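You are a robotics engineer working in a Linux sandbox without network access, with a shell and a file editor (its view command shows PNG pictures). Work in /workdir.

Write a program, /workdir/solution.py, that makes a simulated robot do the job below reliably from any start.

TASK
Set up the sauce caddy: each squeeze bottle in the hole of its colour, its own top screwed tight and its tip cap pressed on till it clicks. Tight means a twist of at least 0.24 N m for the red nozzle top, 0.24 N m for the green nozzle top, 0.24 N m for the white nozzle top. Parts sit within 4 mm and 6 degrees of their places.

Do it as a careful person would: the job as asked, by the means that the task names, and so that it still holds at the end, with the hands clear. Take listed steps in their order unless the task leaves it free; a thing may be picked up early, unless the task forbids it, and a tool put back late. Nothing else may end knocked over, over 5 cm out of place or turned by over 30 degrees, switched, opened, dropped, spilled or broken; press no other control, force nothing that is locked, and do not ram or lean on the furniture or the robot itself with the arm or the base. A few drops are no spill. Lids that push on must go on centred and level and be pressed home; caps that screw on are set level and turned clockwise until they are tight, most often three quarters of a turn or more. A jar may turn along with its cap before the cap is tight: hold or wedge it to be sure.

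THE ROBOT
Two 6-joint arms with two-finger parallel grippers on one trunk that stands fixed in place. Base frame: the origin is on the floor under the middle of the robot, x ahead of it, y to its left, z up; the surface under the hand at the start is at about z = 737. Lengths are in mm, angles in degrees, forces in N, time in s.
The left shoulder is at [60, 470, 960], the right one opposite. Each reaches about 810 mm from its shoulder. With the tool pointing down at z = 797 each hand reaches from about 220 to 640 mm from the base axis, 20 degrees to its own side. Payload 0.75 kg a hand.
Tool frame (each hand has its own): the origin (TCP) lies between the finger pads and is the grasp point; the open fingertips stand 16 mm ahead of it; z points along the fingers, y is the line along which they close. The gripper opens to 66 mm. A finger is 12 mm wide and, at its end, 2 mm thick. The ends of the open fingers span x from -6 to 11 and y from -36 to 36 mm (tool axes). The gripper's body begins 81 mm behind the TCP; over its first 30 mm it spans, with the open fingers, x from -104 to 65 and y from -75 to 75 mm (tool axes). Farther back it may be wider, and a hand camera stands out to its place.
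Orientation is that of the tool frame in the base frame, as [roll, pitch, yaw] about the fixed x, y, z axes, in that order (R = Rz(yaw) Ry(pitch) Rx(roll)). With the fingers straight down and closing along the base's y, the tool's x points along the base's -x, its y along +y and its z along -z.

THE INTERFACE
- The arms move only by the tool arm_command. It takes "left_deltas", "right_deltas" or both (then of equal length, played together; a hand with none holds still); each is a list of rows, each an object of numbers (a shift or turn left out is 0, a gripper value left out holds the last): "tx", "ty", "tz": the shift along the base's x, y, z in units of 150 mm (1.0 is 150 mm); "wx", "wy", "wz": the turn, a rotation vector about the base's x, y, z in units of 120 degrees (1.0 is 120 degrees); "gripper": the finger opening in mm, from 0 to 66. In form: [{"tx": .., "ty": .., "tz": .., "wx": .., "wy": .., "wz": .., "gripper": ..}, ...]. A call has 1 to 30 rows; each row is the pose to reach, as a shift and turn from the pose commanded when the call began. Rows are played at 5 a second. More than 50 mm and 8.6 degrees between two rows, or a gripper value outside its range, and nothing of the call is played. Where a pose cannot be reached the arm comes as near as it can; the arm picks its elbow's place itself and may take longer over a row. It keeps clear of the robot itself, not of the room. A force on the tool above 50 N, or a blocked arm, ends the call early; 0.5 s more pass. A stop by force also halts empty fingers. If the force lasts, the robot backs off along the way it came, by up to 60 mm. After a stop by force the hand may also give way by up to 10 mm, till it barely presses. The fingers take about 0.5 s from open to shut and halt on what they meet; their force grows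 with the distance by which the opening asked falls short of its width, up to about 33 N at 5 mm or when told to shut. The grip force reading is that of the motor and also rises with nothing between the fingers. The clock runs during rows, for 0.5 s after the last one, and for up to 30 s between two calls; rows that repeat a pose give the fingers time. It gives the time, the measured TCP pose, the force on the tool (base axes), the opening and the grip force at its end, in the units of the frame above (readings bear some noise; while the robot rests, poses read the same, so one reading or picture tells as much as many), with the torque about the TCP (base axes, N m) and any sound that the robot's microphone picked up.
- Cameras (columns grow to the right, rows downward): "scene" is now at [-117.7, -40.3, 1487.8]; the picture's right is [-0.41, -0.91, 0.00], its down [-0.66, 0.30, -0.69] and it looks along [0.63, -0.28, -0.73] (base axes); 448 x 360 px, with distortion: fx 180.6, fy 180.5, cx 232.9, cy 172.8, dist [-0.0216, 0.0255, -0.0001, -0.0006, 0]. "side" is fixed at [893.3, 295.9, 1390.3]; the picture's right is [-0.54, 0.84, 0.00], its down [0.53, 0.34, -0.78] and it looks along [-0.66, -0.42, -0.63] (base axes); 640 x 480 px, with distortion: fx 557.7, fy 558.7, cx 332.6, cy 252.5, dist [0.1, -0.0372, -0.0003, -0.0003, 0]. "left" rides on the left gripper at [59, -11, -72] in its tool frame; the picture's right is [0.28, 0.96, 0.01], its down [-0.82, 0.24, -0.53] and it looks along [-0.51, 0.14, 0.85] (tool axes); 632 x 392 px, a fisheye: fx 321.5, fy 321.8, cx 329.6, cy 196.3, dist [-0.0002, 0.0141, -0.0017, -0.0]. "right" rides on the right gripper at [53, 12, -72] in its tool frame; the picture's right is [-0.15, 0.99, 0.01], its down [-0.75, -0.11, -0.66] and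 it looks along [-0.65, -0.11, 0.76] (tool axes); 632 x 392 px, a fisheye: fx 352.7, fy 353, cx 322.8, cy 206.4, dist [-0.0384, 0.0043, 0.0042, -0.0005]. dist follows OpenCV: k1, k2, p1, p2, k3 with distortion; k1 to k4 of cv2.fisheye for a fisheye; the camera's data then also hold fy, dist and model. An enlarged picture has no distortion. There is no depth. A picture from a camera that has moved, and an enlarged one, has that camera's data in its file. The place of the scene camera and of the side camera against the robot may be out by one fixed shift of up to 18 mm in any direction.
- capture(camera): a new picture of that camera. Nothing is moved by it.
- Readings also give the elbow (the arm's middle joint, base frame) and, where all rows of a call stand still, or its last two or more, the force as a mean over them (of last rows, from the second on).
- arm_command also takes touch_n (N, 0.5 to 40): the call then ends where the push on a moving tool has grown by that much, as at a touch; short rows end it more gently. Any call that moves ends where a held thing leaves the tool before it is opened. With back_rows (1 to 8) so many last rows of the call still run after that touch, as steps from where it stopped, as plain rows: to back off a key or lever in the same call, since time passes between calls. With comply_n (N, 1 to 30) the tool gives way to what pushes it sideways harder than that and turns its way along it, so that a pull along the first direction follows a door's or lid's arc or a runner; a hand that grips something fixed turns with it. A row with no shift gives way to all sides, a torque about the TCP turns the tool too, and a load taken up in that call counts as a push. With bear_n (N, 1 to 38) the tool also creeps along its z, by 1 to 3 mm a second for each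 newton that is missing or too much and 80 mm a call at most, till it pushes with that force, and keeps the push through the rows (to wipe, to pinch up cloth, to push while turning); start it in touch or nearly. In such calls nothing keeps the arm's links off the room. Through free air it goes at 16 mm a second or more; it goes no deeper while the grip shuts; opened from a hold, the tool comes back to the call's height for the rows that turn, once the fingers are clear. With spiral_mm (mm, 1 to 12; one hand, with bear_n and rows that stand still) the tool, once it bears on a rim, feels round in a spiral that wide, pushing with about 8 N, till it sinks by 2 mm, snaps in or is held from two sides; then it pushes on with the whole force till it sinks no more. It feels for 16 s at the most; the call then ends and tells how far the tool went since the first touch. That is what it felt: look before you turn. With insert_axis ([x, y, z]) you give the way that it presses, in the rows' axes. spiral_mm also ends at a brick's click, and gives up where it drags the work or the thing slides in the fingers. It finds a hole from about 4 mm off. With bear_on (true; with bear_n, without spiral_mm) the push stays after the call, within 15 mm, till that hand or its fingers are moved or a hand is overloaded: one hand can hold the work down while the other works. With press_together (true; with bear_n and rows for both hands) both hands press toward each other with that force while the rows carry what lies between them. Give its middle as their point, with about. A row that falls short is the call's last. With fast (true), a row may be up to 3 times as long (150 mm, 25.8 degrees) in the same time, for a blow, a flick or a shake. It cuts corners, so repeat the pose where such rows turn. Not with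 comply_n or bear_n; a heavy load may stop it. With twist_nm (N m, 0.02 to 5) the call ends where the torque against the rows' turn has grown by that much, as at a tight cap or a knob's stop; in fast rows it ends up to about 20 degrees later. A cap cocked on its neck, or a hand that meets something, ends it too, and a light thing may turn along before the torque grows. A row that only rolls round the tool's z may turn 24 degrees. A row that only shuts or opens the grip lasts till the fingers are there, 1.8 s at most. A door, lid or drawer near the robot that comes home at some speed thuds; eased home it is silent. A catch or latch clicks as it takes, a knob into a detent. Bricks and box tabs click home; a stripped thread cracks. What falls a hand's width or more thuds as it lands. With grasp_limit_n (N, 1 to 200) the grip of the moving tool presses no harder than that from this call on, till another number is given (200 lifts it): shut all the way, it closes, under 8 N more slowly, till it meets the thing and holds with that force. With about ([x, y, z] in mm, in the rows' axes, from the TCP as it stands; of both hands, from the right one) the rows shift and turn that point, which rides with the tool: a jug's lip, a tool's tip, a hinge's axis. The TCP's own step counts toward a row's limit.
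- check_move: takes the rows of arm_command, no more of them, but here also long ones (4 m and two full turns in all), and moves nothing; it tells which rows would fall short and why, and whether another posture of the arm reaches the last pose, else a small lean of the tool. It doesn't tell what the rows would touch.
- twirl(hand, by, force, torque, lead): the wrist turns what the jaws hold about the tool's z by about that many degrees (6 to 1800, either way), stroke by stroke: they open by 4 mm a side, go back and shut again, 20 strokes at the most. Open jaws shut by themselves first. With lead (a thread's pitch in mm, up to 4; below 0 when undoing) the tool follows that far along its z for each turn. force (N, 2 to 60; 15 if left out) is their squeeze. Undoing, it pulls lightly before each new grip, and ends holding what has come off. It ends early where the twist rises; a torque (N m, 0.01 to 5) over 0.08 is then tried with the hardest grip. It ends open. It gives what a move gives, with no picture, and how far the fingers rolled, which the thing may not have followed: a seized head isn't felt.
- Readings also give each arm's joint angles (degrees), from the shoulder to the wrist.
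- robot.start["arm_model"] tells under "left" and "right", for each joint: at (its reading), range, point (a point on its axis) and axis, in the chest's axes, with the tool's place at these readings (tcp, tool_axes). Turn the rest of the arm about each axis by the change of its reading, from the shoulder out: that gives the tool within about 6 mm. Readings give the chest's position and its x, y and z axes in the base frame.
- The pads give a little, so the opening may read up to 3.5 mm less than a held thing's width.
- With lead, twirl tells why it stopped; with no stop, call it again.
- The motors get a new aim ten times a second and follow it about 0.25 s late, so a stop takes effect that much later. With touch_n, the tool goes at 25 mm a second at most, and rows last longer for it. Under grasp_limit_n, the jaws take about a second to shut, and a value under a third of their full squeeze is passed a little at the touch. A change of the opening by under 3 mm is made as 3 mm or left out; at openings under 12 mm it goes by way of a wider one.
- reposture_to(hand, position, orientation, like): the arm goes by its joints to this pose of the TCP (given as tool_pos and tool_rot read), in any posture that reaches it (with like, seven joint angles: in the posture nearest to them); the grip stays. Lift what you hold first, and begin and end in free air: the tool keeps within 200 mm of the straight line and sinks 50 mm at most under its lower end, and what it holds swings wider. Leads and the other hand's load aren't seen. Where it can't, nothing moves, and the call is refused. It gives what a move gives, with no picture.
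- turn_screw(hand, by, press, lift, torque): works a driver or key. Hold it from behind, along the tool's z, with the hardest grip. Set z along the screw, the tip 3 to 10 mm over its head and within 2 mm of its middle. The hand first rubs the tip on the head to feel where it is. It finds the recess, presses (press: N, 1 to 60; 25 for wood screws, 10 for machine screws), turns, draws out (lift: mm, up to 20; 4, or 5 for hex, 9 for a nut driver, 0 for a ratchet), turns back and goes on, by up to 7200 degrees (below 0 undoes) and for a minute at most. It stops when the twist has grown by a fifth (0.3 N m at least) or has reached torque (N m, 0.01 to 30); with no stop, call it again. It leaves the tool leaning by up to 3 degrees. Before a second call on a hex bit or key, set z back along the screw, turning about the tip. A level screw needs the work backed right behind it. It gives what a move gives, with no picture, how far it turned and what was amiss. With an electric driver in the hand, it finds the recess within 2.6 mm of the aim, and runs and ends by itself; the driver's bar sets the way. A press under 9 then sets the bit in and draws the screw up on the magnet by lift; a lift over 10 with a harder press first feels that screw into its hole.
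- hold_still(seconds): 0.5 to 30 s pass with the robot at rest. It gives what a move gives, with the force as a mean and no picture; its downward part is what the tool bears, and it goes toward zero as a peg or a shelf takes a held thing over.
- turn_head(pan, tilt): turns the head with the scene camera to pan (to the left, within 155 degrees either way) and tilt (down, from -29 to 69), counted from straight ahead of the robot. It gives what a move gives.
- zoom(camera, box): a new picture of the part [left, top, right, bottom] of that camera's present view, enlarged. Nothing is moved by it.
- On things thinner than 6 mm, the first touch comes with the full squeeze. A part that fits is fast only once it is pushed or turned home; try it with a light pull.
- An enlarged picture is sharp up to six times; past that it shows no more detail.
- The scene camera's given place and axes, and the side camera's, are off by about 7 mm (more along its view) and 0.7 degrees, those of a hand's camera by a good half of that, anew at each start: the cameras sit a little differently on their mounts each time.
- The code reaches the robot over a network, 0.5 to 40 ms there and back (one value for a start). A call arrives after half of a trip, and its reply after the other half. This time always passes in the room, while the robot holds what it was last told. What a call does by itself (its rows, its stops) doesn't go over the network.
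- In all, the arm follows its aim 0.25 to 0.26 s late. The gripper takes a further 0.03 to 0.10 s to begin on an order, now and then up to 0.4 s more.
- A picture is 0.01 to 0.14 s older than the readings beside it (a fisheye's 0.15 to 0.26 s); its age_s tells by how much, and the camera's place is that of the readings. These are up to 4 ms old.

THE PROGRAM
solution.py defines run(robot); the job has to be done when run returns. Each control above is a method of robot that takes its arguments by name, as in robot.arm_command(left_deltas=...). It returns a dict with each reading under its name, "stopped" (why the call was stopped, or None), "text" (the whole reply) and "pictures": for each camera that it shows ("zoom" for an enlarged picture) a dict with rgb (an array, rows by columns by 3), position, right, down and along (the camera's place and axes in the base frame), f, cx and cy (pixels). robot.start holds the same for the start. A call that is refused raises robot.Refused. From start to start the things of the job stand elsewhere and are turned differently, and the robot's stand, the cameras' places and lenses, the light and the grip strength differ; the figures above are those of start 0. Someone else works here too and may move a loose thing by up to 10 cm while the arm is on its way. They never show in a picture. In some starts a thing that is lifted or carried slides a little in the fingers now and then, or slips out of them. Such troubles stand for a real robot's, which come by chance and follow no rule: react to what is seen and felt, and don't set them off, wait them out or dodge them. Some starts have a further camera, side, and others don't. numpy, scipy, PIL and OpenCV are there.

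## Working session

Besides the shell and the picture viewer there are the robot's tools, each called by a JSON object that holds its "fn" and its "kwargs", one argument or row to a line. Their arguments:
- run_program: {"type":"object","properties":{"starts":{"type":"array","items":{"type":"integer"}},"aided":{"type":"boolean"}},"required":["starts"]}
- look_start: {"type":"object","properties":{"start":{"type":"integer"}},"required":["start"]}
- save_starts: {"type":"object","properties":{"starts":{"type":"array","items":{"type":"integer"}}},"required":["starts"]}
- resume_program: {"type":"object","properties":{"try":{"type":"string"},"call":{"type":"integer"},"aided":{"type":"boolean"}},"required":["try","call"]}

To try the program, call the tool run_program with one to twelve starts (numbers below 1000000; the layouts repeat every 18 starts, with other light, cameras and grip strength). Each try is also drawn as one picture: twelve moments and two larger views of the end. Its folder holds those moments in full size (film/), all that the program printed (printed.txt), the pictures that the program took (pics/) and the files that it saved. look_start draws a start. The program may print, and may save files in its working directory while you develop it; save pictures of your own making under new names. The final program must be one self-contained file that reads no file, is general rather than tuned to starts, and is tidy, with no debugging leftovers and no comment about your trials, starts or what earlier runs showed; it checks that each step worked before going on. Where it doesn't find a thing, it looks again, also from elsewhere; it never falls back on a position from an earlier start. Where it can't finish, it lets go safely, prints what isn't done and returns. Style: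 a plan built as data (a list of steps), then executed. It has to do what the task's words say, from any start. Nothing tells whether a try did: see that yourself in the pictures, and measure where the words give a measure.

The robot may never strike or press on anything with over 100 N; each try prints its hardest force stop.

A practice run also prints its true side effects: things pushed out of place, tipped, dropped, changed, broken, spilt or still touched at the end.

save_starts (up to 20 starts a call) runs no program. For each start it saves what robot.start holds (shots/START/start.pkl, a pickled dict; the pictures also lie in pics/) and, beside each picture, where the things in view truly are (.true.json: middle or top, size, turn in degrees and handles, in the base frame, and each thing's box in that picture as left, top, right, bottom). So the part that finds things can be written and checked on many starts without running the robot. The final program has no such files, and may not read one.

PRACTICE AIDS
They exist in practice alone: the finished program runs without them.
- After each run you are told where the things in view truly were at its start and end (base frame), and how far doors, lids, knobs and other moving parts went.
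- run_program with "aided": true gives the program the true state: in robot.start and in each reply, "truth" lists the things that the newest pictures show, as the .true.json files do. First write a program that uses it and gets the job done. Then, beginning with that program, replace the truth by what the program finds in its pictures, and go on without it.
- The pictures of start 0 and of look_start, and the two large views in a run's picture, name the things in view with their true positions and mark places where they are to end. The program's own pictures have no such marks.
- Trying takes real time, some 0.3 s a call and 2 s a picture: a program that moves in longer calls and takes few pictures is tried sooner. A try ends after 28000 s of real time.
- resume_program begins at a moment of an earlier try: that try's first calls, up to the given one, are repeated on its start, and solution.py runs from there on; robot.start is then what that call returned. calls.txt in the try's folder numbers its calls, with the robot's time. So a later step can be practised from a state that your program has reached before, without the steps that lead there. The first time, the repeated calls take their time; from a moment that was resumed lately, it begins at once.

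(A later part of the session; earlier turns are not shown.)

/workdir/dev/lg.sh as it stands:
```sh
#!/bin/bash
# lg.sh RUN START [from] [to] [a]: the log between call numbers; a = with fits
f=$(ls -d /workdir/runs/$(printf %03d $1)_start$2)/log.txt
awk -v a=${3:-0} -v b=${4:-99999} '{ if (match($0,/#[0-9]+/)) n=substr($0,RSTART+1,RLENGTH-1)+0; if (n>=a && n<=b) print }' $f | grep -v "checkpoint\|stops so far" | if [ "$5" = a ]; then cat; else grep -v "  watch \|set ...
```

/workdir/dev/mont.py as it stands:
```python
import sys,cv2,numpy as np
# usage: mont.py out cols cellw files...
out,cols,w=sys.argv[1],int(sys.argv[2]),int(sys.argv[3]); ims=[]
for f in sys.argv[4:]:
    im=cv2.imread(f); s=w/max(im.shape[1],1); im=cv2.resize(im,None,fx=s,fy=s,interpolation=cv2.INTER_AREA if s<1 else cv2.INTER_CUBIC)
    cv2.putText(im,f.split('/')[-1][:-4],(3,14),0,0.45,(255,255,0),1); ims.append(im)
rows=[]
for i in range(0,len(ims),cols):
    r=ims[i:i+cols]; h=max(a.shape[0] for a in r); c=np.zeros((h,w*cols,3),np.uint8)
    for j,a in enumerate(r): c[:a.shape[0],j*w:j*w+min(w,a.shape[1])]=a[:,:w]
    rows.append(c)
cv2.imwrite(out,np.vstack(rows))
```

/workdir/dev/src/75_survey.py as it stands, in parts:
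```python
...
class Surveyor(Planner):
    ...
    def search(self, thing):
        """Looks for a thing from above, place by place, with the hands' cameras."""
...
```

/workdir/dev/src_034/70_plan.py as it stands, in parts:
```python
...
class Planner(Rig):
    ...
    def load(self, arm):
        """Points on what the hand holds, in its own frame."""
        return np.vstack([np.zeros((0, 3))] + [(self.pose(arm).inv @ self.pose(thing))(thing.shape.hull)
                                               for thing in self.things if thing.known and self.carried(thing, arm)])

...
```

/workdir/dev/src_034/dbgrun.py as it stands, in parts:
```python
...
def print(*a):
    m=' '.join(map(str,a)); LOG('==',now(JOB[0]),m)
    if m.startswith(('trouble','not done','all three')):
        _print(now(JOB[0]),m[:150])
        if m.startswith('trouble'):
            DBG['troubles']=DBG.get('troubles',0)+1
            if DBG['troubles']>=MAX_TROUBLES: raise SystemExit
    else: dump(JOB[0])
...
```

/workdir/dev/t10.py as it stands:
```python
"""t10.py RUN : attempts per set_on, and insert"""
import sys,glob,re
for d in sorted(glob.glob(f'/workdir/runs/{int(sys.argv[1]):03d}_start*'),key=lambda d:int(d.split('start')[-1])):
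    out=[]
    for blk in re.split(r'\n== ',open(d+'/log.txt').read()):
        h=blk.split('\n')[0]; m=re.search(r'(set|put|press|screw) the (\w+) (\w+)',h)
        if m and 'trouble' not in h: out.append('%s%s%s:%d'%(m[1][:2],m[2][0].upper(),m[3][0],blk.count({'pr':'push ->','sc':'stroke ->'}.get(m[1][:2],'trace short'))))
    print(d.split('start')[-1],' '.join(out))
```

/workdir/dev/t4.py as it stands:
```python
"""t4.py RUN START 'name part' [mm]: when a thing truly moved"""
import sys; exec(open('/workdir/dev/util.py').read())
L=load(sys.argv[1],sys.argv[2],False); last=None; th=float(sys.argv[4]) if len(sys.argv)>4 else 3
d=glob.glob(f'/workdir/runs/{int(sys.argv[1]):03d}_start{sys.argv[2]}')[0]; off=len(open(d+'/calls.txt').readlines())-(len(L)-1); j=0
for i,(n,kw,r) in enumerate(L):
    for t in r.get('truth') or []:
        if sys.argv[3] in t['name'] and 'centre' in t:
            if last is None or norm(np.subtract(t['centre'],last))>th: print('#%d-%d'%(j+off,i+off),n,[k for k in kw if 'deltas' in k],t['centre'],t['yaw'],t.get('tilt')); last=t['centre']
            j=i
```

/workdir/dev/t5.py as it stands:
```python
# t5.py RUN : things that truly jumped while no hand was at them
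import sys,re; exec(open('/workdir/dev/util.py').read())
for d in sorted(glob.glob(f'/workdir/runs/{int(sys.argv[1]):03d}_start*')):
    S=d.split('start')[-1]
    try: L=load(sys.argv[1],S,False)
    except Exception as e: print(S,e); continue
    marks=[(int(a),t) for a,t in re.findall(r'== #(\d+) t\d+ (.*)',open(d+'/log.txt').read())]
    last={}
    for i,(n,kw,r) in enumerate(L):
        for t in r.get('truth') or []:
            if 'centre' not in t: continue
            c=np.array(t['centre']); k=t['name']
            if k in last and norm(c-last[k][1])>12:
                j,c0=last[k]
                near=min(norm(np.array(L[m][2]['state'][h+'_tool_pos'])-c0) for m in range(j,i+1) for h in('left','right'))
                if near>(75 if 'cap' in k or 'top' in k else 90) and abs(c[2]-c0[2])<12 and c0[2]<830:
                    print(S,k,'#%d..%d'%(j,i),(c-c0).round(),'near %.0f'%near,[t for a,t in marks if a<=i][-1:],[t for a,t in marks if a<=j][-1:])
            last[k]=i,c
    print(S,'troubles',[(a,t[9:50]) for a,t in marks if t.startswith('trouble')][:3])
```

{"fn": "run_program", "kwargs": {
  "starts": [37,39,40,44,45,46,47,48,50,52,53,36],
  "aided": true
}}

```text
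start 37: the program ran to its end; ended at 1594 s after 1161 calls; force stops 0; side effects: none; picture: runs/035_start37/film.png
truly, at the start (base frame, mm): wooden sauce caddy middle [532.0, 32.0, 780.0], turned -107.0 degrees; red squeeze bottle middle [445.0, 402.0, 813.0], turned -144.0 degrees; green squeeze bottle middle [620.0, 261.0, 813.0], turned -2.0 degrees; white squeeze bottle middle [370.0, 118.0, 813.0], turned 8.0 degrees; red nozzle top middle [316.0, -344.0, 771.0], turned -127.0 degrees; red tip cap middle [444.0, -285.0, 754.0], turned 1.0 degrees; green nozzle top middle [378.0, -3.0, 771.0], turned -90.0 degrees; green tip cap middle [343.0, -176.0, 754.0], turned 180.0 degrees; white nozzle top middle [624.0, -207.0, 766.0], turned -130.0 degrees; white tip cap middle [505.0, -247.0, 754.0], turned 1.0 degrees; yellow drying board middle [467.0, 31.0, 742.0], turned -93.0 degrees
truly, at the end (base frame, mm): wooden sauce caddy middle [532.0, 33.0, 780.0], turned -106.0 degrees; red squeeze bottle middle [566.0, 108.0, 821.0], turned -141.0 degrees; green squeeze bottle middle [543.0, 30.0, 821.0], turned -23.0 degrees; white squeeze bottle middle [520.0, -49.0, 821.0], turned -24.0 degrees; red nozzle top middle [566.0, 108.0, 898.0], turned 76.0 degrees; red tip cap middle [566.0, 108.0, 920.0], turned -38.0 degrees; green nozzle top middle [543.0, 30.0, 898.0], turned 106.0 degrees; green tip cap middle [543.0, 30.0, 920.0], turned -106.0 degrees; white nozzle top middle [520.0, -49.0, 898.0], turned 18.0 degrees; white tip cap middle [520.0, -49.0, 920.0], turned -67.0 degrees
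#1161 t1594 all three bottles stand in the caddy, closed and capped

start 39: the program ran to its end; ended at 1611 s after 1179 calls; force stops 0; side effects: none; picture: runs/035_start39/film.png
truly, at the start (base frame, mm): wooden sauce caddy middle [563.0, -18.0, 780.0], turned -90.0 degrees; red squeeze bottle middle [365.0, 23.0, 813.0], turned -132.0 degrees; green squeeze bottle middle [382.0, 320.0, 813.0], turned -135.0 degrees; white squeeze bottle middle [390.0, 134.0, 813.0], turned 5.0 degrees; red nozzle top middle [593.0, -296.0, 770.0], turned -13.0 degrees; red tip cap middle [583.0, -428.0, 754.0], turned 102.0 degrees; green nozzle top middle [387.0, -88.0, 770.0], turned 163.0 degrees; green tip cap middle [488.0, -280.0, 754.0], turned 121.0 degrees; white nozzle top middle [418.0, -221.0, 770.0], turned 10.0 degrees; white tip cap middle [360.0, -380.0, 754.0], turned 137.0 degrees; yellow drying board middle [491.0, -42.0, 742.0], turned -90.0 degrees
truly, at the end (base frame, mm): wooden sauce caddy middle [561.0, -18.0, 780.0], turned -90.0 degrees; red squeeze bottle middle [571.0, 62.0, 821.0], turned -133.0 degrees; green squeeze bottle middle [571.0, -18.0, 821.0], turned -84.0 degrees; white squeeze bottle middle [572.0, -99.0, 821.0], turned -65.0 degrees; red nozzle top middle [571.0, 62.0, 897.0], turned -170.0 degrees; red tip cap middle [571.0, 62.0, 919.0], turned -146.0 degrees; green nozzle top middle [571.0, -18.0, 897.0], turned 6.0 degrees; green tip cap middle [571.0, -18.0, 919.0], turned -96.0 degrees; white nozzle top middle [572.0, -99.0, 897.0], turned 172.0 degrees; white tip cap middle [572.0, -99.0, 919.0], turned -178.0 degrees
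#1179 t1610 all three bottles stand in the caddy, closed and capped

start 40: the program ran to its end; ended at 1745 s after 1170 calls; force stops 0; side effects: none; picture: runs/035_start40/film.png
truly, at the start (base frame, mm): wooden sauce caddy middle [453.0, 301.0, 776.0], turned -72.0 degrees; red squeeze bottle middle [318.0, 264.0, 809.0], turned 78.0 degrees; green squeeze bottle middle [238.0, 264.0, 809.0], turned -120.0 degrees; white squeeze bottle middle [307.0, 153.0, 809.0], turned -131.0 degrees; red nozzle top middle [301.0, 22.0, 767.0], turned 93.0 degrees; red tip cap middle [606.0, -274.0, 750.0], turned -74.0 degrees; green nozzle top middle [385.0, -238.0, 767.0], turned -41.0 degrees; green tip cap middle [344.0, -218.0, 750.0], turned 87.0 degrees; white nozzle top middle [577.0, -127.0, 767.0], turned -153.0 degrees; white tip cap middle [305.0, -90.0, 750.0], turned -92.0 degrees; yellow drying board middle [418.0, 56.0, 738.0], turned -80.0 degrees; sauce caddy leaflet middle [708.0, 105.0, 866.0], turned -84.0 degrees
truly, at the end (base frame, mm): wooden sauce caddy middle [453.0, 301.0, 776.0], turned -72.0 degrees; red squeeze bottle middle [438.0, 382.0, 817.0], turned 32.0 degrees; green squeeze bottle middle [463.0, 303.0, 817.0], turned -68.0 degrees; white squeeze bottle middle [489.0, 226.0, 817.0], turned -33.0 degrees; red nozzle top middle [438.0, 382.0, 894.0], turned -70.0 degrees; red tip cap middle [438.0, 382.0, 916.0], turned 13.0 degrees; green nozzle top middle [463.0, 303.0, 894.0], turned -146.0 degrees; green tip cap middle [463.0, 303.0, 916.0], turned 6.0 degrees; white nozzle top middle [489.0, 226.0, 894.0], turned 113.0 degrees; white tip cap middle [489.0, 226.0, 916.0], turned -45.0 degrees
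truly, parts that move: brown carton back bottom flap turns from 90 (shut) to 0 (open) degrees: 0 at the start, 0 to 0 on the way, 0 at the end
#1170 t1744 all three bottles stand in the caddy, closed and capped

start 44: the program ran to its end; ended at 1563 s after 1087 calls; force stops 0; side effects: none; picture: runs/035_start44/film.png
truly, at the start (base frame, mm): wooden sauce caddy middle [501.0, 45.0, 783.0], turned -94.0 degrees; red squeeze bottle middle [321.0, 226.0, 816.0], turned 90.0 degrees; green squeeze bottle middle [387.0, 314.0, 816.0], turned -123.0 degrees; white squeeze bottle middle [353.0, 392.0, 816.0], turned -141.0 degrees; red nozzle top middle [306.0, -30.0, 773.0], turned -25.0 degrees; red tip cap middle [525.0, -140.0, 757.0], turned -144.0 degrees; green nozzle top middle [463.0, -195.0, 773.0], turned 0.0 degrees; green tip cap middle [540.0, -203.0, 757.0], turned 164.0 degrees; white nozzle top middle [292.0, 84.0, 773.0], turned 124.0 degrees; white tip cap middle [492.0, -287.0, 757.0], turned 106.0 degrees; yellow drying board middle [412.0, 69.0, 745.0], turned -89.0 degrees
truly, at the end (base frame, mm): wooden sauce caddy middle [499.0, 46.0, 783.0], turned -95.0 degrees; red squeeze bottle middle [517.0, 125.0, 824.0], turned -163.0 degrees; green squeeze bottle middle [510.0, 44.0, 824.0], turned -20.0 degrees; white squeeze bottle middle [502.0, -35.0, 824.0], turned -110.0 degrees; red nozzle top middle [517.0, 125.0, 900.0], turned -178.0 degrees; red tip cap middle [517.0, 125.0, 922.0], turned -102.0 degrees; green nozzle top middle [510.0, 44.0, 900.0], turned -134.0 degrees; green tip cap middle [510.0, 44.0, 922.0], turned -7.0 degrees; white nozzle top middle [502.0, -35.0, 900.0], turned -40.0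 degrees; white tip cap middle [502.0, -35.0, 922.0], turned -148.0 degrees
#1087 t1562 all three bottles stand in the caddy, closed and capped

start 45: the program ran to its end; ended at 1799 s after 1220 calls; force stops 0; side effects: none; picture: runs/035_start45/film.png
truly, at the start (base frame, mm): wooden sauce caddy middle [506.0, 67.0, 778.0], turned 91.0 degrees; red squeeze bottle middle [471.0, 459.0, 811.0], turned -159.0 degrees; green squeeze bottle middle [576.0, 327.0, 811.0], turned -51.0 degrees; white squeeze bottle middle [384.0, 180.0, 811.0], turned 55.0 degrees; red nozzle top middle [327.0, -104.0, 768.0], turned -77.0 degrees; red tip cap middle [362.0, 23.0, 752.0], turned -18.0 degrees; green nozzle top middle [407.0, -301.0, 768.0], turned 77.0 degrees; green tip cap middle [339.0, -264.0, 752.0], turned -102.0 degrees; white nozzle top middle [375.0, 65.0, 768.0], turned 8.0 degrees; white tip cap middle [547.0, -263.0, 752.0], turned -73.0 degrees; yellow drying board middle [450.0, 102.0, 740.0], turned -89.0 degrees
truly, at the end (base frame, mm): wooden sauce caddy middle [507.0, 65.0, 778.0], turned 91.0 degrees; red squeeze bottle middle [499.0, -18.0, 819.0], turned 143.0 degrees; green squeeze bottle middle [498.0, 66.0, 819.0], turned -108.0 degrees; white squeeze bottle middle [494.0, 149.0, 819.0], turned 147.0 degrees; red nozzle top middle [499.0, -18.0, 895.0], turned 49.0 degrees; red tip cap middle [499.0, -18.0, 917.0], turned -140.0 degrees; green nozzle top middle [498.0, 66.0, 895.0], turned -58.0 degrees; green tip cap middle [498.0, 66.0, 917.0], turned 123.0 degrees; white nozzle top middle [494.0, 149.0, 895.0], turned -85.0 degrees; white tip cap middle [494.0, 149.0, 917.0], turned 9.0 degrees
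#109 t192 trouble: something lies under the green bottle
#341 t506 trouble: the green cap is not where it should be
#1220 t1799 all three bottles stand in the caddy, closed and capped

start 46: the program ran to its end; ended at 1771 s after 1277 calls; force stops 0; side effects: none; picture: runs/035_start46/film.png
truly, at the start (base frame, mm): wooden sauce caddy middle [545.0, -32.0, 781.0], turned -91.0 degrees; red squeeze bottle middle [576.0, 307.0, 814.0], turned -24.0 degrees; green squeeze bottle middle [534.0, 193.0, 814.0], turned -145.0 degrees; white squeeze bottle middle [385.0, 124.0, 814.0], turned -20.0 degrees; red nozzle top middle [304.0, -307.0, 771.0], turned -36.0 degrees; red tip cap middle [505.0, -436.0, 755.0], turned -83.0 degrees; green nozzle top middle [546.0, -281.0, 771.0], turned 18.0 degrees; green tip cap middle [406.0, -312.0, 755.0], turned -121.0 degrees; white nozzle top middle [357.0, -52.0, 771.0], turned -111.0 degrees; white tip cap middle [369.0, -115.0, 755.0], turned -145.0 degrees; yellow drying board middle [480.0, -31.0, 743.0], turned -100.0 degrees
truly, at the end (base frame, mm): wooden sauce caddy middle [548.0, -33.0, 781.0], turned -92.0 degrees; red squeeze bottle middle [561.0, 48.0, 822.0], turned -80.0 degrees; green squeeze bottle middle [559.0, -35.0, 822.0], turned 165.0 degrees; white squeeze bottle middle [557.0, -113.0, 822.0], turned -77.0 degrees; red nozzle top middle [561.0, 48.0, 898.0], turned -171.0 degrees; red tip cap middle [561.0, 48.0, 920.0], turned 19.0 degrees; green nozzle top middle [559.0, -35.0, 898.0], turned -111.0 degrees; green tip cap middle [559.0, -35.0, 920.0], turned -71.0 degrees; white nozzle top middle [557.0, -113.0, 898.0], turned 72.0 degrees; white tip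 cap middle [557.0, -113.0, 920.0], turned -95.0 degrees
#558 t734 trouble: the red top can't be turned where it is
#859 t1133 trouble: the white top is not where it should be
#1277 t1771 all three bottles stand in the caddy, closed and capped

start 47: the program ran to its end; ended at 1582 s after 1102 calls; force stops 0; side effects: none; picture: runs/035_start47/film.png
truly, at the start (base frame, mm): wooden sauce caddy middle [562.0, -38.0, 779.0], turned -96.0 degrees; red squeeze bottle middle [374.0, 87.0, 812.0], turned 147.0 degrees; green squeeze bottle middle [406.0, 160.0, 812.0], turned 125.0 degrees; white squeeze bottle middle [477.0, 296.0, 812.0], turned 144.0 degrees; red nozzle top middle [334.0, -162.0, 770.0], turned 139.0 degrees; red tip cap middle [548.0, -398.0, 753.0], turned 22.0 degrees; green nozzle top middle [404.0, -304.0, 770.0], turned 176.0 degrees; green tip cap middle [464.0, -294.0, 753.0], turned 162.0 degrees; white nozzle top middle [373.0, -6.0, 770.0], turned -129.0 degrees; white tip cap middle [383.0, -395.0, 753.0], turned 56.0 degrees; yellow drying board middle [476.0, -43.0, 741.0], turned -95.0 degrees
truly, at the end (base frame, mm): wooden sauce caddy middle [562.0, -38.0, 779.0], turned -97.0 degrees; red squeeze bottle middle [582.0, 41.0, 820.0], turned -145.0 degrees; green squeeze bottle middle [572.0, -38.0, 820.0], turned 120.0 degrees; white squeeze bottle middle [562.0, -118.0, 820.0], turned 37.0 degrees; red nozzle top middle [582.0, 41.0, 897.0], turned -12.0 degrees; red tip cap middle [582.0, 41.0, 919.0], turned -55.0 degrees; green nozzle top middle [572.0, -38.0, 897.0], turned -5.0 degrees; green tip cap middle [572.0, -38.0, 919.0], turned -143.0 degrees; white nozzle top middle [562.0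, -118.0, 897.0], turned 76.0 degrees; white tip cap middle [562.0, -118.0, 919.0], turned 149.0 degrees
#719 t1019 trouble: the white top is not where it should be
#944 t1338 trouble: the right arm was held up on its way
#1102 t1582 all three bottles stand in the caddy, closed and capped

start 48: the program ran to its end; ended at 1635 s after 1158 calls; force stops 0; side effects: none; picture: runs/035_start48/film.png
truly, at the start (base frame, mm): wooden sauce caddy middle [527.0, 75.0, 776.0], turned -77.0 degrees; red squeeze bottle middle [360.0, 171.0, 809.0], turned 30.0 degrees; green squeeze bottle middle [492.0, 341.0, 809.0], turned -10.0 degrees; white squeeze bottle middle [328.0, 365.0, 809.0], turned -141.0 degrees; red nozzle top middle [318.0, 39.0, 767.0], turned -155.0 degrees; red tip cap middle [337.0, -12.0, 750.0], turned -44.0 degrees; green nozzle top middle [359.0, -103.0, 767.0], turned 118.0 degrees; green tip cap middle [465.0, -250.0, 750.0], turned -105.0 degrees; white nozzle top middle [401.0, -193.0, 767.0], turned -179.0 degrees; white tip cap middle [578.0, -224.0, 750.0], turned 9.0 degrees; yellow drying board middle [439.0, 76.0, 738.0], turned -83.0 degrees; sauce caddy leaflet middle [743.0, 210.0, 866.0], turned -82.0 degrees
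truly, at the end (base frame, mm): wooden sauce caddy middle [526.0, 78.0, 776.0], turned -77.0 degrees; red squeeze bottle middle [519.0, 158.0, 817.0], turned 47.0 degrees; green squeeze bottle middle [537.0, 80.0, 817.0], turned -57.0 degrees; white squeeze bottle middle [555.0, 0.0, 817.0], turned 156.0 degrees; red nozzle top middle [519.0, 158.0, 894.0], turned 43.0 degrees; red tip cap middle [519.0, 158.0, 916.0], turned -86.0 degrees; green nozzle top middle [537.0, 80.0, 894.0], turned -21.0 degrees; green tip cap middle [537.0, 80.0, 916.0], turned -112.0 degrees; white nozzle top middle [555.0, 0.0, 894.0], turned 61.0 degrees; white tip cap middle [555.0, 0.0, 916.0], turned 2.0 degrees
#99 t171 trouble: the green top is not where it should be
#1158 t1635 all three bottles stand in the caddy, closed and capped

start 50: the program ran to its end; ended at 1836 s after 1249 calls; force stops 0; side effects: none; picture: runs/035_start50/film.png
truly, at the start (base frame, mm): wooden sauce caddy middle [533.0, -21.0, 773.0], turned 108.0 degrees; red squeeze bottle middle [343.0, 221.0, 806.0], turned 30.0 degrees; green squeeze bottle middle [378.0, 324.0, 806.0], turned 163.0 degrees; white squeeze bottle middle [464.0, 240.0, 806.0], turned -165.0 degrees; red nozzle top middle [373.0, 101.0, 764.0], turned -111.0 degrees; red tip cap middle [548.0, -296.0, 747.0], turned 160.0 degrees; green nozzle top middle [446.0, -265.0, 764.0], turned -41.0 degrees; green tip cap middle [625.0, -316.0, 747.0], turned 34.0 degrees; white nozzle top middle [441.0, -25.0, 764.0], turned 149.0 degrees; white tip cap middle [328.0, -68.0, 747.0], turned 55.0 degrees; yellow drying board middle [456.0, 24.0, 735.0], turned -79.0 degrees
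truly, at the end (base frame, mm): wooden sauce caddy middle [528.0, -19.0, 773.0], turned 105.0 degrees; red squeeze bottle middle [540.0, -99.0, 814.0], turned -71.0 degrees; green squeeze bottle middle [520.0, -22.0, 814.0], turned -123.0 degrees; white squeeze bottle middle [498.0, 57.0, 814.0], turned 163.0 degrees; red nozzle top middle [540.0, -99.0, 891.0], turned 49.0 degrees; red tip cap middle [540.0, -99.0, 913.0], turned -121.0 degrees; green nozzle top middle [520.0, -22.0, 891.0], turned -168.0 degrees; green tip cap middle [520.0, -22.0, 913.0], turned -11.0 degrees; white nozzle top middle [498.0, 57.0, 891.0], turned -52.0 degrees; white tip cap middle [498.0, 57.0, 913.0], turned -70.0 degrees
#1017 t1499 trouble: the white cap is not where it should be
#1136 t1670 trouble: the white cap doesn't click
#1249 t1835 all three bottles stand in the caddy, closed and capped

start 52: the program ran to its end; ended at 1704 s after 1149 calls; force stops 0; side effects: none; picture: runs/035_start52/film.png
truly, at the start (base frame, mm): wooden sauce caddy middle [493.0, 61.0, 779.0], turned -71.0 degrees; red squeeze bottle middle [309.0, 399.0, 812.0], turned 23.0 degrees; green squeeze bottle middle [293.0, 238.0, 812.0], turned 177.0 degrees; white squeeze bottle middle [323.0, 154.0, 812.0], turned 154.0 degrees; red nozzle top middle [528.0, -222.0, 770.0], turned -157.0 degrees; red tip cap middle [315.0, -94.0, 753.0], turned -28.0 degrees; green nozzle top middle [328.0, 59.0, 770.0], turned -71.0 degrees; green tip cap middle [581.0, -291.0, 753.0], turned 167.0 degrees; white nozzle top middle [552.0, -145.0, 770.0], turned -144.0 degrees; white tip cap middle [624.0, -195.0, 743.0], turned -148.0 degrees; yellow drying board middle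 [434.0, 76.0, 741.0], turned -86.0 degrees
truly, at the end (base frame, mm): wooden sauce caddy middle [493.0, 62.0, 779.0], turned -72.0 degrees; red squeeze bottle middle [479.0, 142.0, 820.0], turned 71.0 degrees; green squeeze bottle middle [503.0, 64.0, 820.0], turned -93.0 degrees; white squeeze bottle middle [530.0, -11.0, 820.0], turned -151.0 degrees; red nozzle top middle [479.0, 142.0, 897.0], turned 70.0 degrees; red tip cap middle [479.0, 142.0, 919.0], turned -19.0 degrees; green nozzle top middle [503.0, 64.0, 897.0], turned 150.0 degrees; green tip cap middle [503.0, 64.0, 919.0], turned -96.0 degrees; white nozzle top middle [530.0, -11.0, 897.0], turned 81.0 degrees; white tip cap middle [530.0, -11.0, 919.0], turned -176.0 degrees
#1149 t1704 all three bottles stand in the caddy, closed and capped

start 53: the program ran to its end; ended at 1568 s after 1139 calls; force stops 0; side effects: none; picture: runs/035_start53/film.png
truly, at the start (base frame, mm): wooden sauce caddy middle [513.0, -151.0, 779.0], turned -100.0 degrees; red squeeze bottle middle [518.0, 111.0, 812.0], turned -179.0 degrees; green squeeze bottle middle [517.0, 268.0, 812.0], turned 151.0 degrees; white squeeze bottle middle [364.0, -44.0, 812.0], turned 146.0 degrees; red nozzle top middle [391.0, -161.0, 770.0], turned -160.0 degrees; red tip cap middle [232.0, -340.0, 753.0], turned 154.0 degrees; green nozzle top middle [490.0, -392.0, 770.0], turned -125.0 degrees; green tip cap middle [326.0, -332.0, 753.0], turned 168.0 degrees; white nozzle top middle [251.0, -426.0, 770.0], turned 176.0 degrees; white tip cap middle [276.0, -363.0, 753.0], turned 130.0 degrees; yellow drying board middle [431.0, -124.0, 741.0], turned -104.0 degrees
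truly, at the end (base frame, mm): wooden sauce caddy middle [512.0, -151.0, 779.0], turned -100.0 degrees; red squeeze bottle middle [536.0, -73.0, 820.0], turned 127.0 degrees; green squeeze bottle middle [521.0, -151.0, 820.0], turned 125.0 degrees; white squeeze bottle middle [506.0, -232.0, 820.0], turned 130.0 degrees; red nozzle top middle [536.0, -73.0, 897.0], turned 2.0 degrees; red tip cap middle [536.0, -73.0, 919.0], turned -155.0 degrees; green nozzle top middle [521.0, -151.0, 897.0], turned 62.0 degrees; green tip cap middle [521.0, -151.0, 919.0], turned -156.0 degrees; white nozzle top middle [506.0, -232.0, 897.0], turned -103.0 degrees; white tip cap middle [506.0, -232.0, 919.0], turned -127.0 degrees
truly, parts that move: brown carton back bottom flap turns from 90 (shut) to 0 (open) degrees: 0 at the start, 0 to 0 on the way, 0 at the end
#1139 t1568 all three bottles stand in the caddy, closed and capped

start 36: the program ran to its end; ended at 1604 s after 1177 calls; force stops 0; side effects: none; picture: runs/035_start36/film.png
truly, at the start (base frame, mm): wooden sauce caddy middle [552.0, -81.0, 780.0], turned -104.0 degrees; red squeeze bottle middle [590.0, 147.0, 813.0], turned -104.0 degrees; green squeeze bottle middle [410.0, 208.0, 813.0], turned 114.0 degrees; white squeeze bottle middle [662.0, 124.0, 813.0], turned -131.0 degrees; red nozzle top middle [460.0, -464.0, 770.0], turned -155.0 degrees; red tip cap middle [468.0, -257.0, 754.0], turned 54.0 degrees; green nozzle top middle [330.0, -172.0, 770.0], turned -126.0 degrees; green tip cap middle [381.0, -431.0, 754.0], turned 102.0 degrees; white nozzle top middle [398.0, -55.0, 770.0], turned 141.0 degrees; white tip cap middle [357.0, -305.0, 754.0],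 turned 141.0 degrees; yellow drying board middle [475.0, -62.0, 742.0], turned -104.0 degrees; sauce caddy leaflet middle [740.0, -202.0, 869.0], turned -104.0 degrees
truly, at the end (base frame, mm): wooden sauce caddy middle [554.0, -81.0, 780.0], turned -104.0 degrees; red squeeze bottle middle [584.0, -6.0, 821.0], turned -112.0 degrees; green squeeze bottle middle [564.0, -83.0, 821.0], turned 71.0 degrees; white squeeze bottle middle [543.0, -163.0, 821.0], turned 171.0 degrees; red nozzle top middle [584.0, -6.0, 897.0], turned 102.0 degrees; red tip cap middle [584.0, -6.0, 919.0], turned -42.0 degrees; green nozzle top middle [564.0, -83.0, 897.0], turned 44.0 degrees; green tip cap middle [564.0, -83.0, 919.0], turned -157.0 degrees; white nozzle top middle [543.0, -163.0, 897.0], turned -78.0 degrees; white tip cap middle [543.0, -163.0, 919.0], turned -145.0 degrees
#162 t215 trouble: the green bottle can't be held where it stands
#1177 t1604 all three bottles stand in the caddy, closed and capped
```

```bash
cd /workdir && cp -r dev/src dev/src_035; python3 dev/t5.py 35 | grep -v "troubles \[\]" | cut -c1-200; python3 dev/t10.py 35; python3 - <<'EOF'
import pickle,glob
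for d in sorted(glob.glob('/workdir/runs/03[245]_start*')):
    f=open(d+'/log.pkl','rb'); T={}
    try:
        while 1:
            n,kw,r=pickle.load(f); T.update({t['name']:t for t in r.get('truth') or []})
    except EOFError: pass
    o=[(k,t.get('centre') or t.get('top'),t.get('size')) for k,t in T.items() if not any(w in k for w in ('bottle','nozzle','tip cap','caddy','board'))]
    if o: print(d[14:],o)
EOF
```

```text
36 troubles [(162, "the green bottle can't be held where it s")]
45 green tip cap #336..337 [15.  4.  0.] near 88 ['set the green cap on'] ['set the green cap on']
45 troubles [(109, 'something lies under the green bottle'), (341, 'the green cap is not where it should be')]
46 white nozzle top #855..856 [ 24. -16.   0.] near 98 ['prepare the white top and cap'] ['prepare the white top and cap']
46 white nozzle top #857..858 [ 44. -29.   0.] near 101 ['prepare the white top and cap'] ['prepare the white top and cap']
46 troubles [(558, "the red top can't be turned where it is"), (859, 'the white top is not where it should be')]
47 troubles [(719, 'the white top is not where it should be'), (944, 'the right arm was held up on its way')]
48 troubles [(99, 'the green top is not where it should be')]
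50 troubles [(1017, 'the white cap is not where it should be'), (1136, "the white cap doesn't click")]
36 seGt:2 scGt:4 seGc:3 prGc:1 puGb:1 seRt:4 scRt:4 seRc:1 prRc:1 puRb:1 seWt:1 scWt:4 seWc:2 prWc:1 puWb:1
37 seGt:2 scGt:4 seGc:1 prGc:1 puGb:1 seRt:2 scRt:4 seRc:3 prRc:1 puRb:1 seWt:2 scWt:4 seWc:1 prWc:1 puWb:1
39 seGt:1 scGt:4 seGc:1 prGc:1 puGb:1 seRt:4 scRt:4 seRc:1 prRc:1 puRb:1 seWt:2 scWt:4 seWc:2 prWc:1 puWb:1
40 seGt:3 scGt:4 seGc:1 prGc:1 puGb:1 seRt:2 scRt:4 seRc:1 prRc:1 puRb:1 seWt:2 scWt:4 seWc:1 prWc:1 puWb:1
44 seGt:1 scGt:4 seGc:1 prGc:1 puGb:1 seRt:3 scRt:4 seRc:1 prRc:1 puRb:1 seWt:2 scWt:4 seWc:1 prWc:1 puWb:1
45 seGt:2 scGt:4 seGc:0 seGc:2 prGc:1 puGb:1 seRt:2 scRt:4 seRc:1 prRc:1 puRb:1 seWt:1 scWt:4 seWc:1 prWc:1 puWb:1
46 seGt:3 scGt:4 seGc:1 prGc:1 puGb:1 seRt:2 scRt:0 scRt:4 seRc:1 prRc:1 puRb:1 seWt:5 scWt:4 seWc:1 prWc:1 puWb:1
47 seGt:1 scGt:4 seGc:1 prGc:1 puGb:1 seRt:1 scRt:4 seRc:1 prRc:1 puRb:1 seWt:2 scWt:4 seWc:0 seWc:1 prWc:1 puWb:1
48 seGt:1 scGt:4 seGc:1 prGc:1 puGb:1 seRt:1 scRt:4 seRc:1 prRc:1 puRb:1 seWt:1 scWt:4 seWc:1 prWc:1 puWb:1
50 seGt:2 scGt:4 seGc:1 prGc:1 puGb:2 seRt:2 scRt:4 seRc:1 prRc:1 puRb:1 seWt:1 scWt:4 seWc:0 seWc:1 prWc:1 prWc:1 puWb:1
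52 seGt:1 scGt:4 seGc:1 prGc:1 puGb:1 seRt:2 scRt:4 seRc:1 prRc:1 puRb:1 seWt:1 scWt:4 seWc:1 prWc:1 puWb:1
53 seGt:1 scGt:4 seGc:1 prGc:1 puGb:1 seRt:1 scRt:4 seRc:1 prRc:1 puRb:1 seWt:3 scWt:4 seWc:2 prWc:1 puWb:1
032_start17 [('brown carton back bottom flap', [330.0, -115.0, 605.0], None)]
032_start4 [('brown carton back bottom flap', [324.0, -15.0, 602.0], None)]
034_start5 [('white stopper', [555.0, -233.0, 345.0], [37.0, 37.0, 23.0])]
035_start40 [('brown carton back bottom flap', [324.0, -15.0, 602.0], None)]
035_start53 [('brown carton back bottom flap', [330.0, -115.0, 605.0], None)]
```

View /workdir/runs/035_start53/film.png

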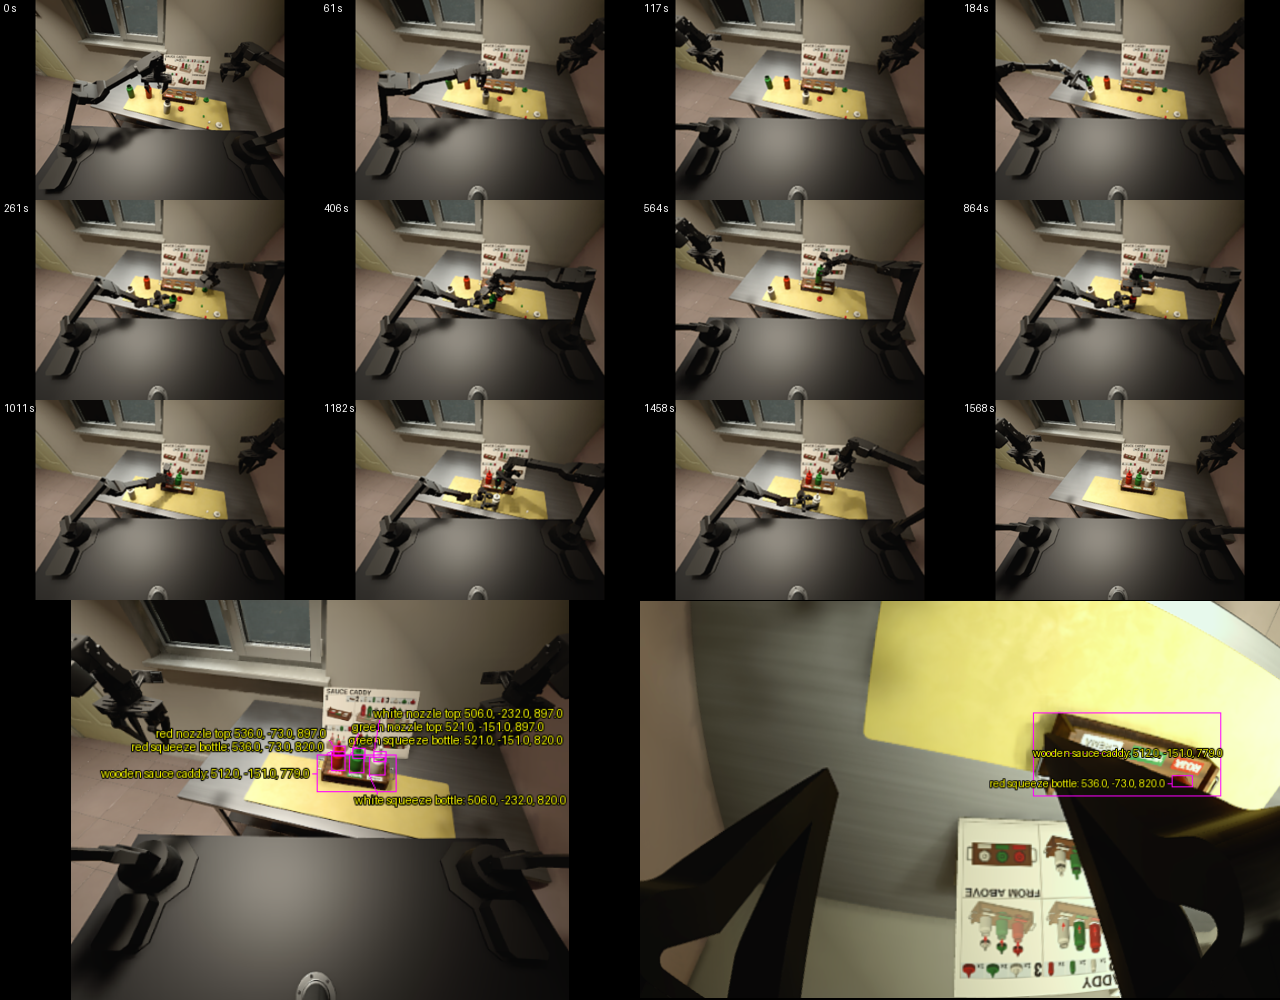

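```bash
cd /workdir && for a in "45 100 125" "45 330 342" "47 712 720" "47 935 950" "48 92 100" "50 1008 1018"; do echo "--- $a"; W=150 dev/lg.sh 35 $a a | grep -v "^ err"; done; python3 dev/t4.py 35 47 'white nozzle' 8 | head -3;  python3 dev/t4.py 35 48 'green nozzle' 8 | head -3; python3 dev/t4.py 35 50 'white tip' 8 | head -3;  python3 dev/t4.py 35 45 'green tip' 3 | head -4
```

```text
--- 45 100 125
 #101 t181 take -> width 51.4
 v033 #103 left green bottle ok 0.81 n102 s0.8 moved [-1.3 -0.6 0.9 -0.3 0.1 -0.1] d99 0.5s
 #103 t183 check_hold -> green bottle slid 2.0 mid [23.1 0.4 23.5] ax [-0.64 -0.01 -0.77] w51.4
 #104 t189 travel -> left [-63. 58. 40. 9. 43. -16.]
 watch 3 1.1s cc:- rb:- wb:- rt:68/72 gt:74/73 wt:71/70 rc:57/58 gc:53/51 wc:47/51
 v034 #108 left green bottle ok 0.78 n101 s0.2 moved [-0.2 0.2 -0. 0. -0.1 -1. ] d99 0.5s
 #108 t189 check_hold -> green bottle slid 0.3 mid [23.3 0.3 23.4] ax [-0.64 -0.01 -0.77] w51.4
== #109 t192 trouble: something lies under the green bottle
 v035 #110 left green bottle ok 0.78 n100 s0.1 moved [-0. 0.1 -0. 0.1 0. -1.3] d99 0.4s
 #110 t192 check_hold -> green bottle slid 0.2 mid [23.3 0.3 23.3] ax [-0.64 -0.01 -0.77] w51.4
 #112 t199 travel -> left [-58. 39. 77. 8. 25. -13.]
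 watch 3 1.0s cc:- rb:- wb:- rt:74/72 gt:73/73 wt:71/70 rc:56/58 gc:50/51 wc:48/51
 settle left (4, 2, 1.5) [3.2 -2.1 1.9] -> [0.5 -0.1 1.9 -0.1 0.1 0.2] in 1 miss 1.0
 #118 t205 let_go green bottle at [-38.3 -59.7 -0.4] lean 0.4 q[-58. 41. 78. 10. 20. -15.]
 v036 #120 left green bottle ok 0.82 n102 s0.3 moved [0.2 0.5 -0.1 0.1 0.4 -0.8] d99 0.5s
 v037 #122 left green bottle ok 0.77 n186 s0.8 moved [0.4 0.1 1.1 0.1 0.3 0.1] d154 0.6s
 #125 t217 travel -> left [-9. -21. 97. -0. 103. 1.]
 watch 3 1.9s cc:81/80 rb:76/76 gb:71/76 wb:63/64 rt:73/72 gt:73/73 wt:70/70 rc:57/58 gc:50/51 wc:48/51
--- 45 330 342
 #330 t489 stroke -> twist 0.55 q5 -19 h 119.5
 v072 #332 right green top ok 0.67 n190 s0.8 moved [-0.1 -0.5 0.5 0.5 -0.1 -5.4] d87 0.6s
 #333 t493 sits_on -> True green top [-0.3 -0.2 119.8] lean 0.9 (<123.0)
== #333 t493 set the green cap on
 #333 t493 take green cap right c48 q[36. 24. 122. -0. 34. 141.] tilt 0
 #336 t506 travel -> right [36. 17. 122. -0. 41. 141.]
 watch 3 0.7s cc:81/80 rb:- wb:- rt:73/72 wt:- rc:- gc:- wc:50/51
 v073 #340 right green cap FAIL 0.17 n104 s-1.0 moved [-0. -0.9 0.5 -0.7 0.2 0.6] d130 0.2s
 v074 #341 right green cap FAIL 0.27 n85 s-1.0 moved [-2.9 -17.7 9.3 -0.4 0.1 3.1] d129 0.3s
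== #341 t506 trouble: the green cap is not where it should be
--- 47 712 720
 v134 #714 right white top ok 0.72 n183 s0.2 moved [0.1 -0.3 -0.1 -0. -0.3 6.4] d84 0.4s
 v135 #718 right white top FAIL 0.15 n198 s-1.0 moved [6.2 -14.5 0.6 1.7 6. 14. ] d137 0.4s
 v136 #719 right white top FAIL 0.15 n198 s-1.0 moved [4.1 -13.5 1.6 1.9 6.4 14.2] d136 0.3s
== #719 t1019 trouble: the white top is not where it should be
--- 47 935 950
 #939 t1328 take -> width 13.0
 v169 #941 right white cap ok 0.62 n83 s0.9 moved [-0.8 0.1 -1.7 -0.3 -2.5 -0.3] d98 0.3s
 #941 t1330 check_hold -> white cap slid 2.6 mid [4.5 0.1 11.7] ax [-1. -0. 0.03] w13.0
 #944 arm_command stopped in row 7 (right hand): the held thing left the tool; the commanded pose is now the measured one ['heard: thud', 'stopped in 
== #944 t1338 trouble: the right arm was held up on its way
 #949 t1348 travel -> right [9. -21. 97. 0. 103. -1.]
 watch 1 1.0s cc:81/80 rb:80/80 gb:80/80
--- 48 92 100
 v031 #93 right green cap ok 0.68 n120 s0.6 moved [0.1 -0.1 -0.6 -0.7 -0.9 -0.7] d171 0.3s
 #93 t148 inspect -> green cap [468. -259. 751.] ax [0.32 0.95 -0. ]
== #93 t148 stand the green bottle at a work place
 #93 t148 shift green top
 #93 t148 take green top right c31 q[50. 40. 89. 0. 51. -70.] tilt 0
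 #95 t171 travel -> right [50. 34. 88. 0. 58. -70.]
 watch 4 1.7s cc:81/80 rb:71/70 gb:77/76 wb:64/61 rt:74/75 gt:46/76 wt:- rc:57/55 gc:52/53
== #99 t171 trouble: the green top is not where it should be
--- 50 1008 1018
 #1009 t1484 stroke -> twist 0.77 q5 -45 h 119.5
 v175 #1011 right white top ok 0.72 n184 s0.6 moved [0.1 0.3 -0.4 -0.3 0.1 0.1] d79 0.6s
 #1012 t1488 sits_on -> True white top [-0.1 -0.1 119.3] lean 0.4 (<123.0)
== #1012 t1488 set the white cap on
 #1012 t1488 take white cap right c41 q[16. 31. 109. -0. 40. -0.] tilt 0
 #1015 t1499 travel -> right [16. 26. 109. -0. 46. -0.]
 watch 2 1.5s cc:77/81 rb:75/71 gb:76/75 wc:46/65
== #1017 t1499 trouble: the white cap is not where it should be
#0-0 start [] [373.0, -6.0, 770.0] -129.0 0
#699-700 arm_command ['right_deltas'] [373.0, -5.0, 796.0] -129.0 0
#701-702 arm_command ['right_deltas'] [507.0, -425.0, 819.0] -169.0 1
#0-0 start [] [359.0, -103.0, 767.0] 118.0 0
#144-145 arm_command ['right_deltas'] [358.0, -103.0, 793.0] 119.0 0
#146-147 arm_command ['right_deltas'] [419.0, -307.0, 793.0] 112.0 0
#0-0 start [] [328.0, -68.0, 747.0] 55.0 90
#435-436 arm_command ['right_deltas'] [329.0, -68.0, 774.0] -34.0 90
#437-438 arm_command ['right_deltas'] [441.0, -366.0, 776.0] -75.0 90
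#0-0 start [] [339.0, -264.0, 752.0] -102.0 90
#335-336 arm_command ['right_deltas'] [403.0, -237.0, 752.0] 119.0 90
#336-337 zoom [] [418.0, -233.0, 752.0] 120.0 90
#337-338 zoom [] [427.0, -230.0, 752.0] 121.0 90
```

```bash
cd /workdir && python3 - <<'EOF'
import glob,re
from collections import defaultdict
R=defaultdict(list)
for d in sorted(glob.glob('/workdir/runs/03[45]_start*')):
    n=0
    for l in open(d+'/log.txt'):
        m=re.search(r'#(\d+)',l); n=int(m[1]) if m else n
        if ' watch ' in l:
            for c,k,s,cl in re.findall(r'(\w)(\w):(\d+)/(\d+)',l):
                if int(cl): R['caddy' if c=='c' else k].append((round(int(s)/int(cl),2),int(s),d[15:17]+'/'+d.split('start')[-1]+c,n))
for k,v in R.items():
    seen=set(); o=[]
    for x in sorted(v):
        if (x[2],x[0]<.5) not in seen: seen.add((x[2],x[0]<.5)); o.append(x)
    print(k,len(v),o[:9])
EOF
W=150 dev/lg.sh 35 47 700 720 a; python3 dev/t4.py 35 47 'white nozzle' 3 | head -9; python3 dev/mont.py /tmp/m.png 3 400 runs/035_start47/v13[456].jpg
```

```text
caddy 1028 [(0.9, 73, '35/46c', 826), (0.9, 74, '35/53c', 408), (0.91, 71, '35/39c', 467), (0.91, 73, '35/48c', 452), (0.91, 77, '35/44c', 338), (0.92, 72, '34/13c', 462), (0.92, 73, '34/6c', 747), (0.92, 76, '34/0c', 379), (0.92, 77, '34/15c', 426)]
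b 2736 [(0.9, 55, '35/39w', 13), (0.9, 65, '35/44r', 20), (0.9, 66, '34/5g', 204), (0.9, 69, '35/47g', 18), (0.9, 70, '35/44g', 111), (0.9, 71, '34/15r', 501), (0.91, 69, '34/6r', 517), (0.91, 72, '35/37g', 197), (0.92, 59, '34/16w', 1008)]
t 1819 [(0.1, 8, '34/16r', 126), (0.2, 13, '35/46w', 856), (0.26, 19, '34/6r', 437), (0.61, 46, '35/48g', 95), (0.71, 52, '35/45g', 150), (0.74, 55, '34/2g', 165), (0.76, 59, '35/50r', 398), (0.78, 62, '34/16g', 30), (0.8, 63, '35/53g', 170)]
c 1991 [(0.66, 49, '34/13r', 59), (0.69, 36, '34/16w', 141), (0.7, 52, '34/5r', 718), (0.71, 46, '35/50w', 1015), (0.78, 54, '34/2r', 139), (0.78, 59, '34/15g', 326), (0.8, 53, '34/15w', 751), (0.81, 46, '35/37w', 1045), (0.81, 55, '35/47r', 560)]
 v131 #701 right white top ok 0.72 n178 s0.6 moved [-0. -0.2 -1.1 0.2 0. 6. ] d84 0.4s
 err [-3.5 -4.8 -0.5] tilt 0/0.7
 #701 t997 check_hold -> white top slid 1.3 mid [3.7 0. -6.4] ax [-0.01 0. -1. ] w44.8
 #703 t1005 travel -> right [5. 33. 96. -1. 51. 97.]
 watch 3 1.4s cc:81/80 rb:80/71 gb:80/76 wb:61/64 wc:57/57
 v132 #707 right white top ok 0.71 n168 s1.7 moved [-0. 0.9 -1.5 -0.4 -0.1 -3.2] d85 0.4s
 err [-4.5 -5.1 -2.8] tilt 1/0.3
 #707 t1005 check_hold -> white top slid 2.0 mid [4.7 -0. -5. ] ax [-0. -0. -1.] w43.8
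 settle right (4, 2, 1.5) [0.3 -0.8 -0.8] -> [0.3 -0.8 -0.8 -0.2 -0.1 -0. ] in 0 miss 0.5
 #709 t1010 let_go white top at [64.5 -429.1 2.1] lean 0.2 q[3. 36. 96. 6. 47. 97.]
 v133 #711 right white top ok 0.72 n183 s2.6 moved [5.3 0. 0.2 0.1 0.5 -0. ] d84 0.4s
 err [-5.2 -5.2 -2.4] tilt 1/0.7
 v134 #714 right white top ok 0.72 n183 s0.2 moved [0.1 -0.3 -0.1 -0. -0.3 6.4] d84 0.4s
 err [-5.2 -4.4 -2.5] tilt 0/0.4
 v135 #718 right white top FAIL 0.15 n198 s-1.0 moved [6.2 -14.5 0.6 1.7 6. 14. ] d137 0.4s
 err [-10.5 -4.2 -57.6] tilt 1/0.0
 v136 #719 right white top FAIL 0.15 n198 s-1.0 moved [4.1 -13.5 1.6 1.9 6.4 14.2] d136 0.3s
 err [-10.5 -4.2 -57.6] tilt 1/0.0
== #719 t1019 trouble: the white top is not where it should be
#0-0 start [] [373.0, -6.0, 770.0] -129.0 0
#699-700 arm_command ['right_deltas'] [373.0, -5.0, 796.0] -129.0 0
#701-702 arm_command ['right_deltas'] [507.0, -425.0, 819.0] -169.0 1
#702-703 arm_command ['right_deltas'] [509.0, -424.0, 800.0] -169.0 1
#707-708 arm_command ['right_deltas'] [509.0, -424.0, 778.0] -169.0 0
#708-709 arm_command ['right_deltas'] [509.0, -424.0, 771.0] -169.0 0
#709-710 arm_command ['right_deltas'] [515.0, -424.0, 771.0] -169.0 1
#711-712 arm_command ['right_deltas'] [509.0, -425.0, 771.0] -169.0 0
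#712-713 arm_command ['right_deltas'] [515.0, -425.0, 771.0] -169.0 0
```

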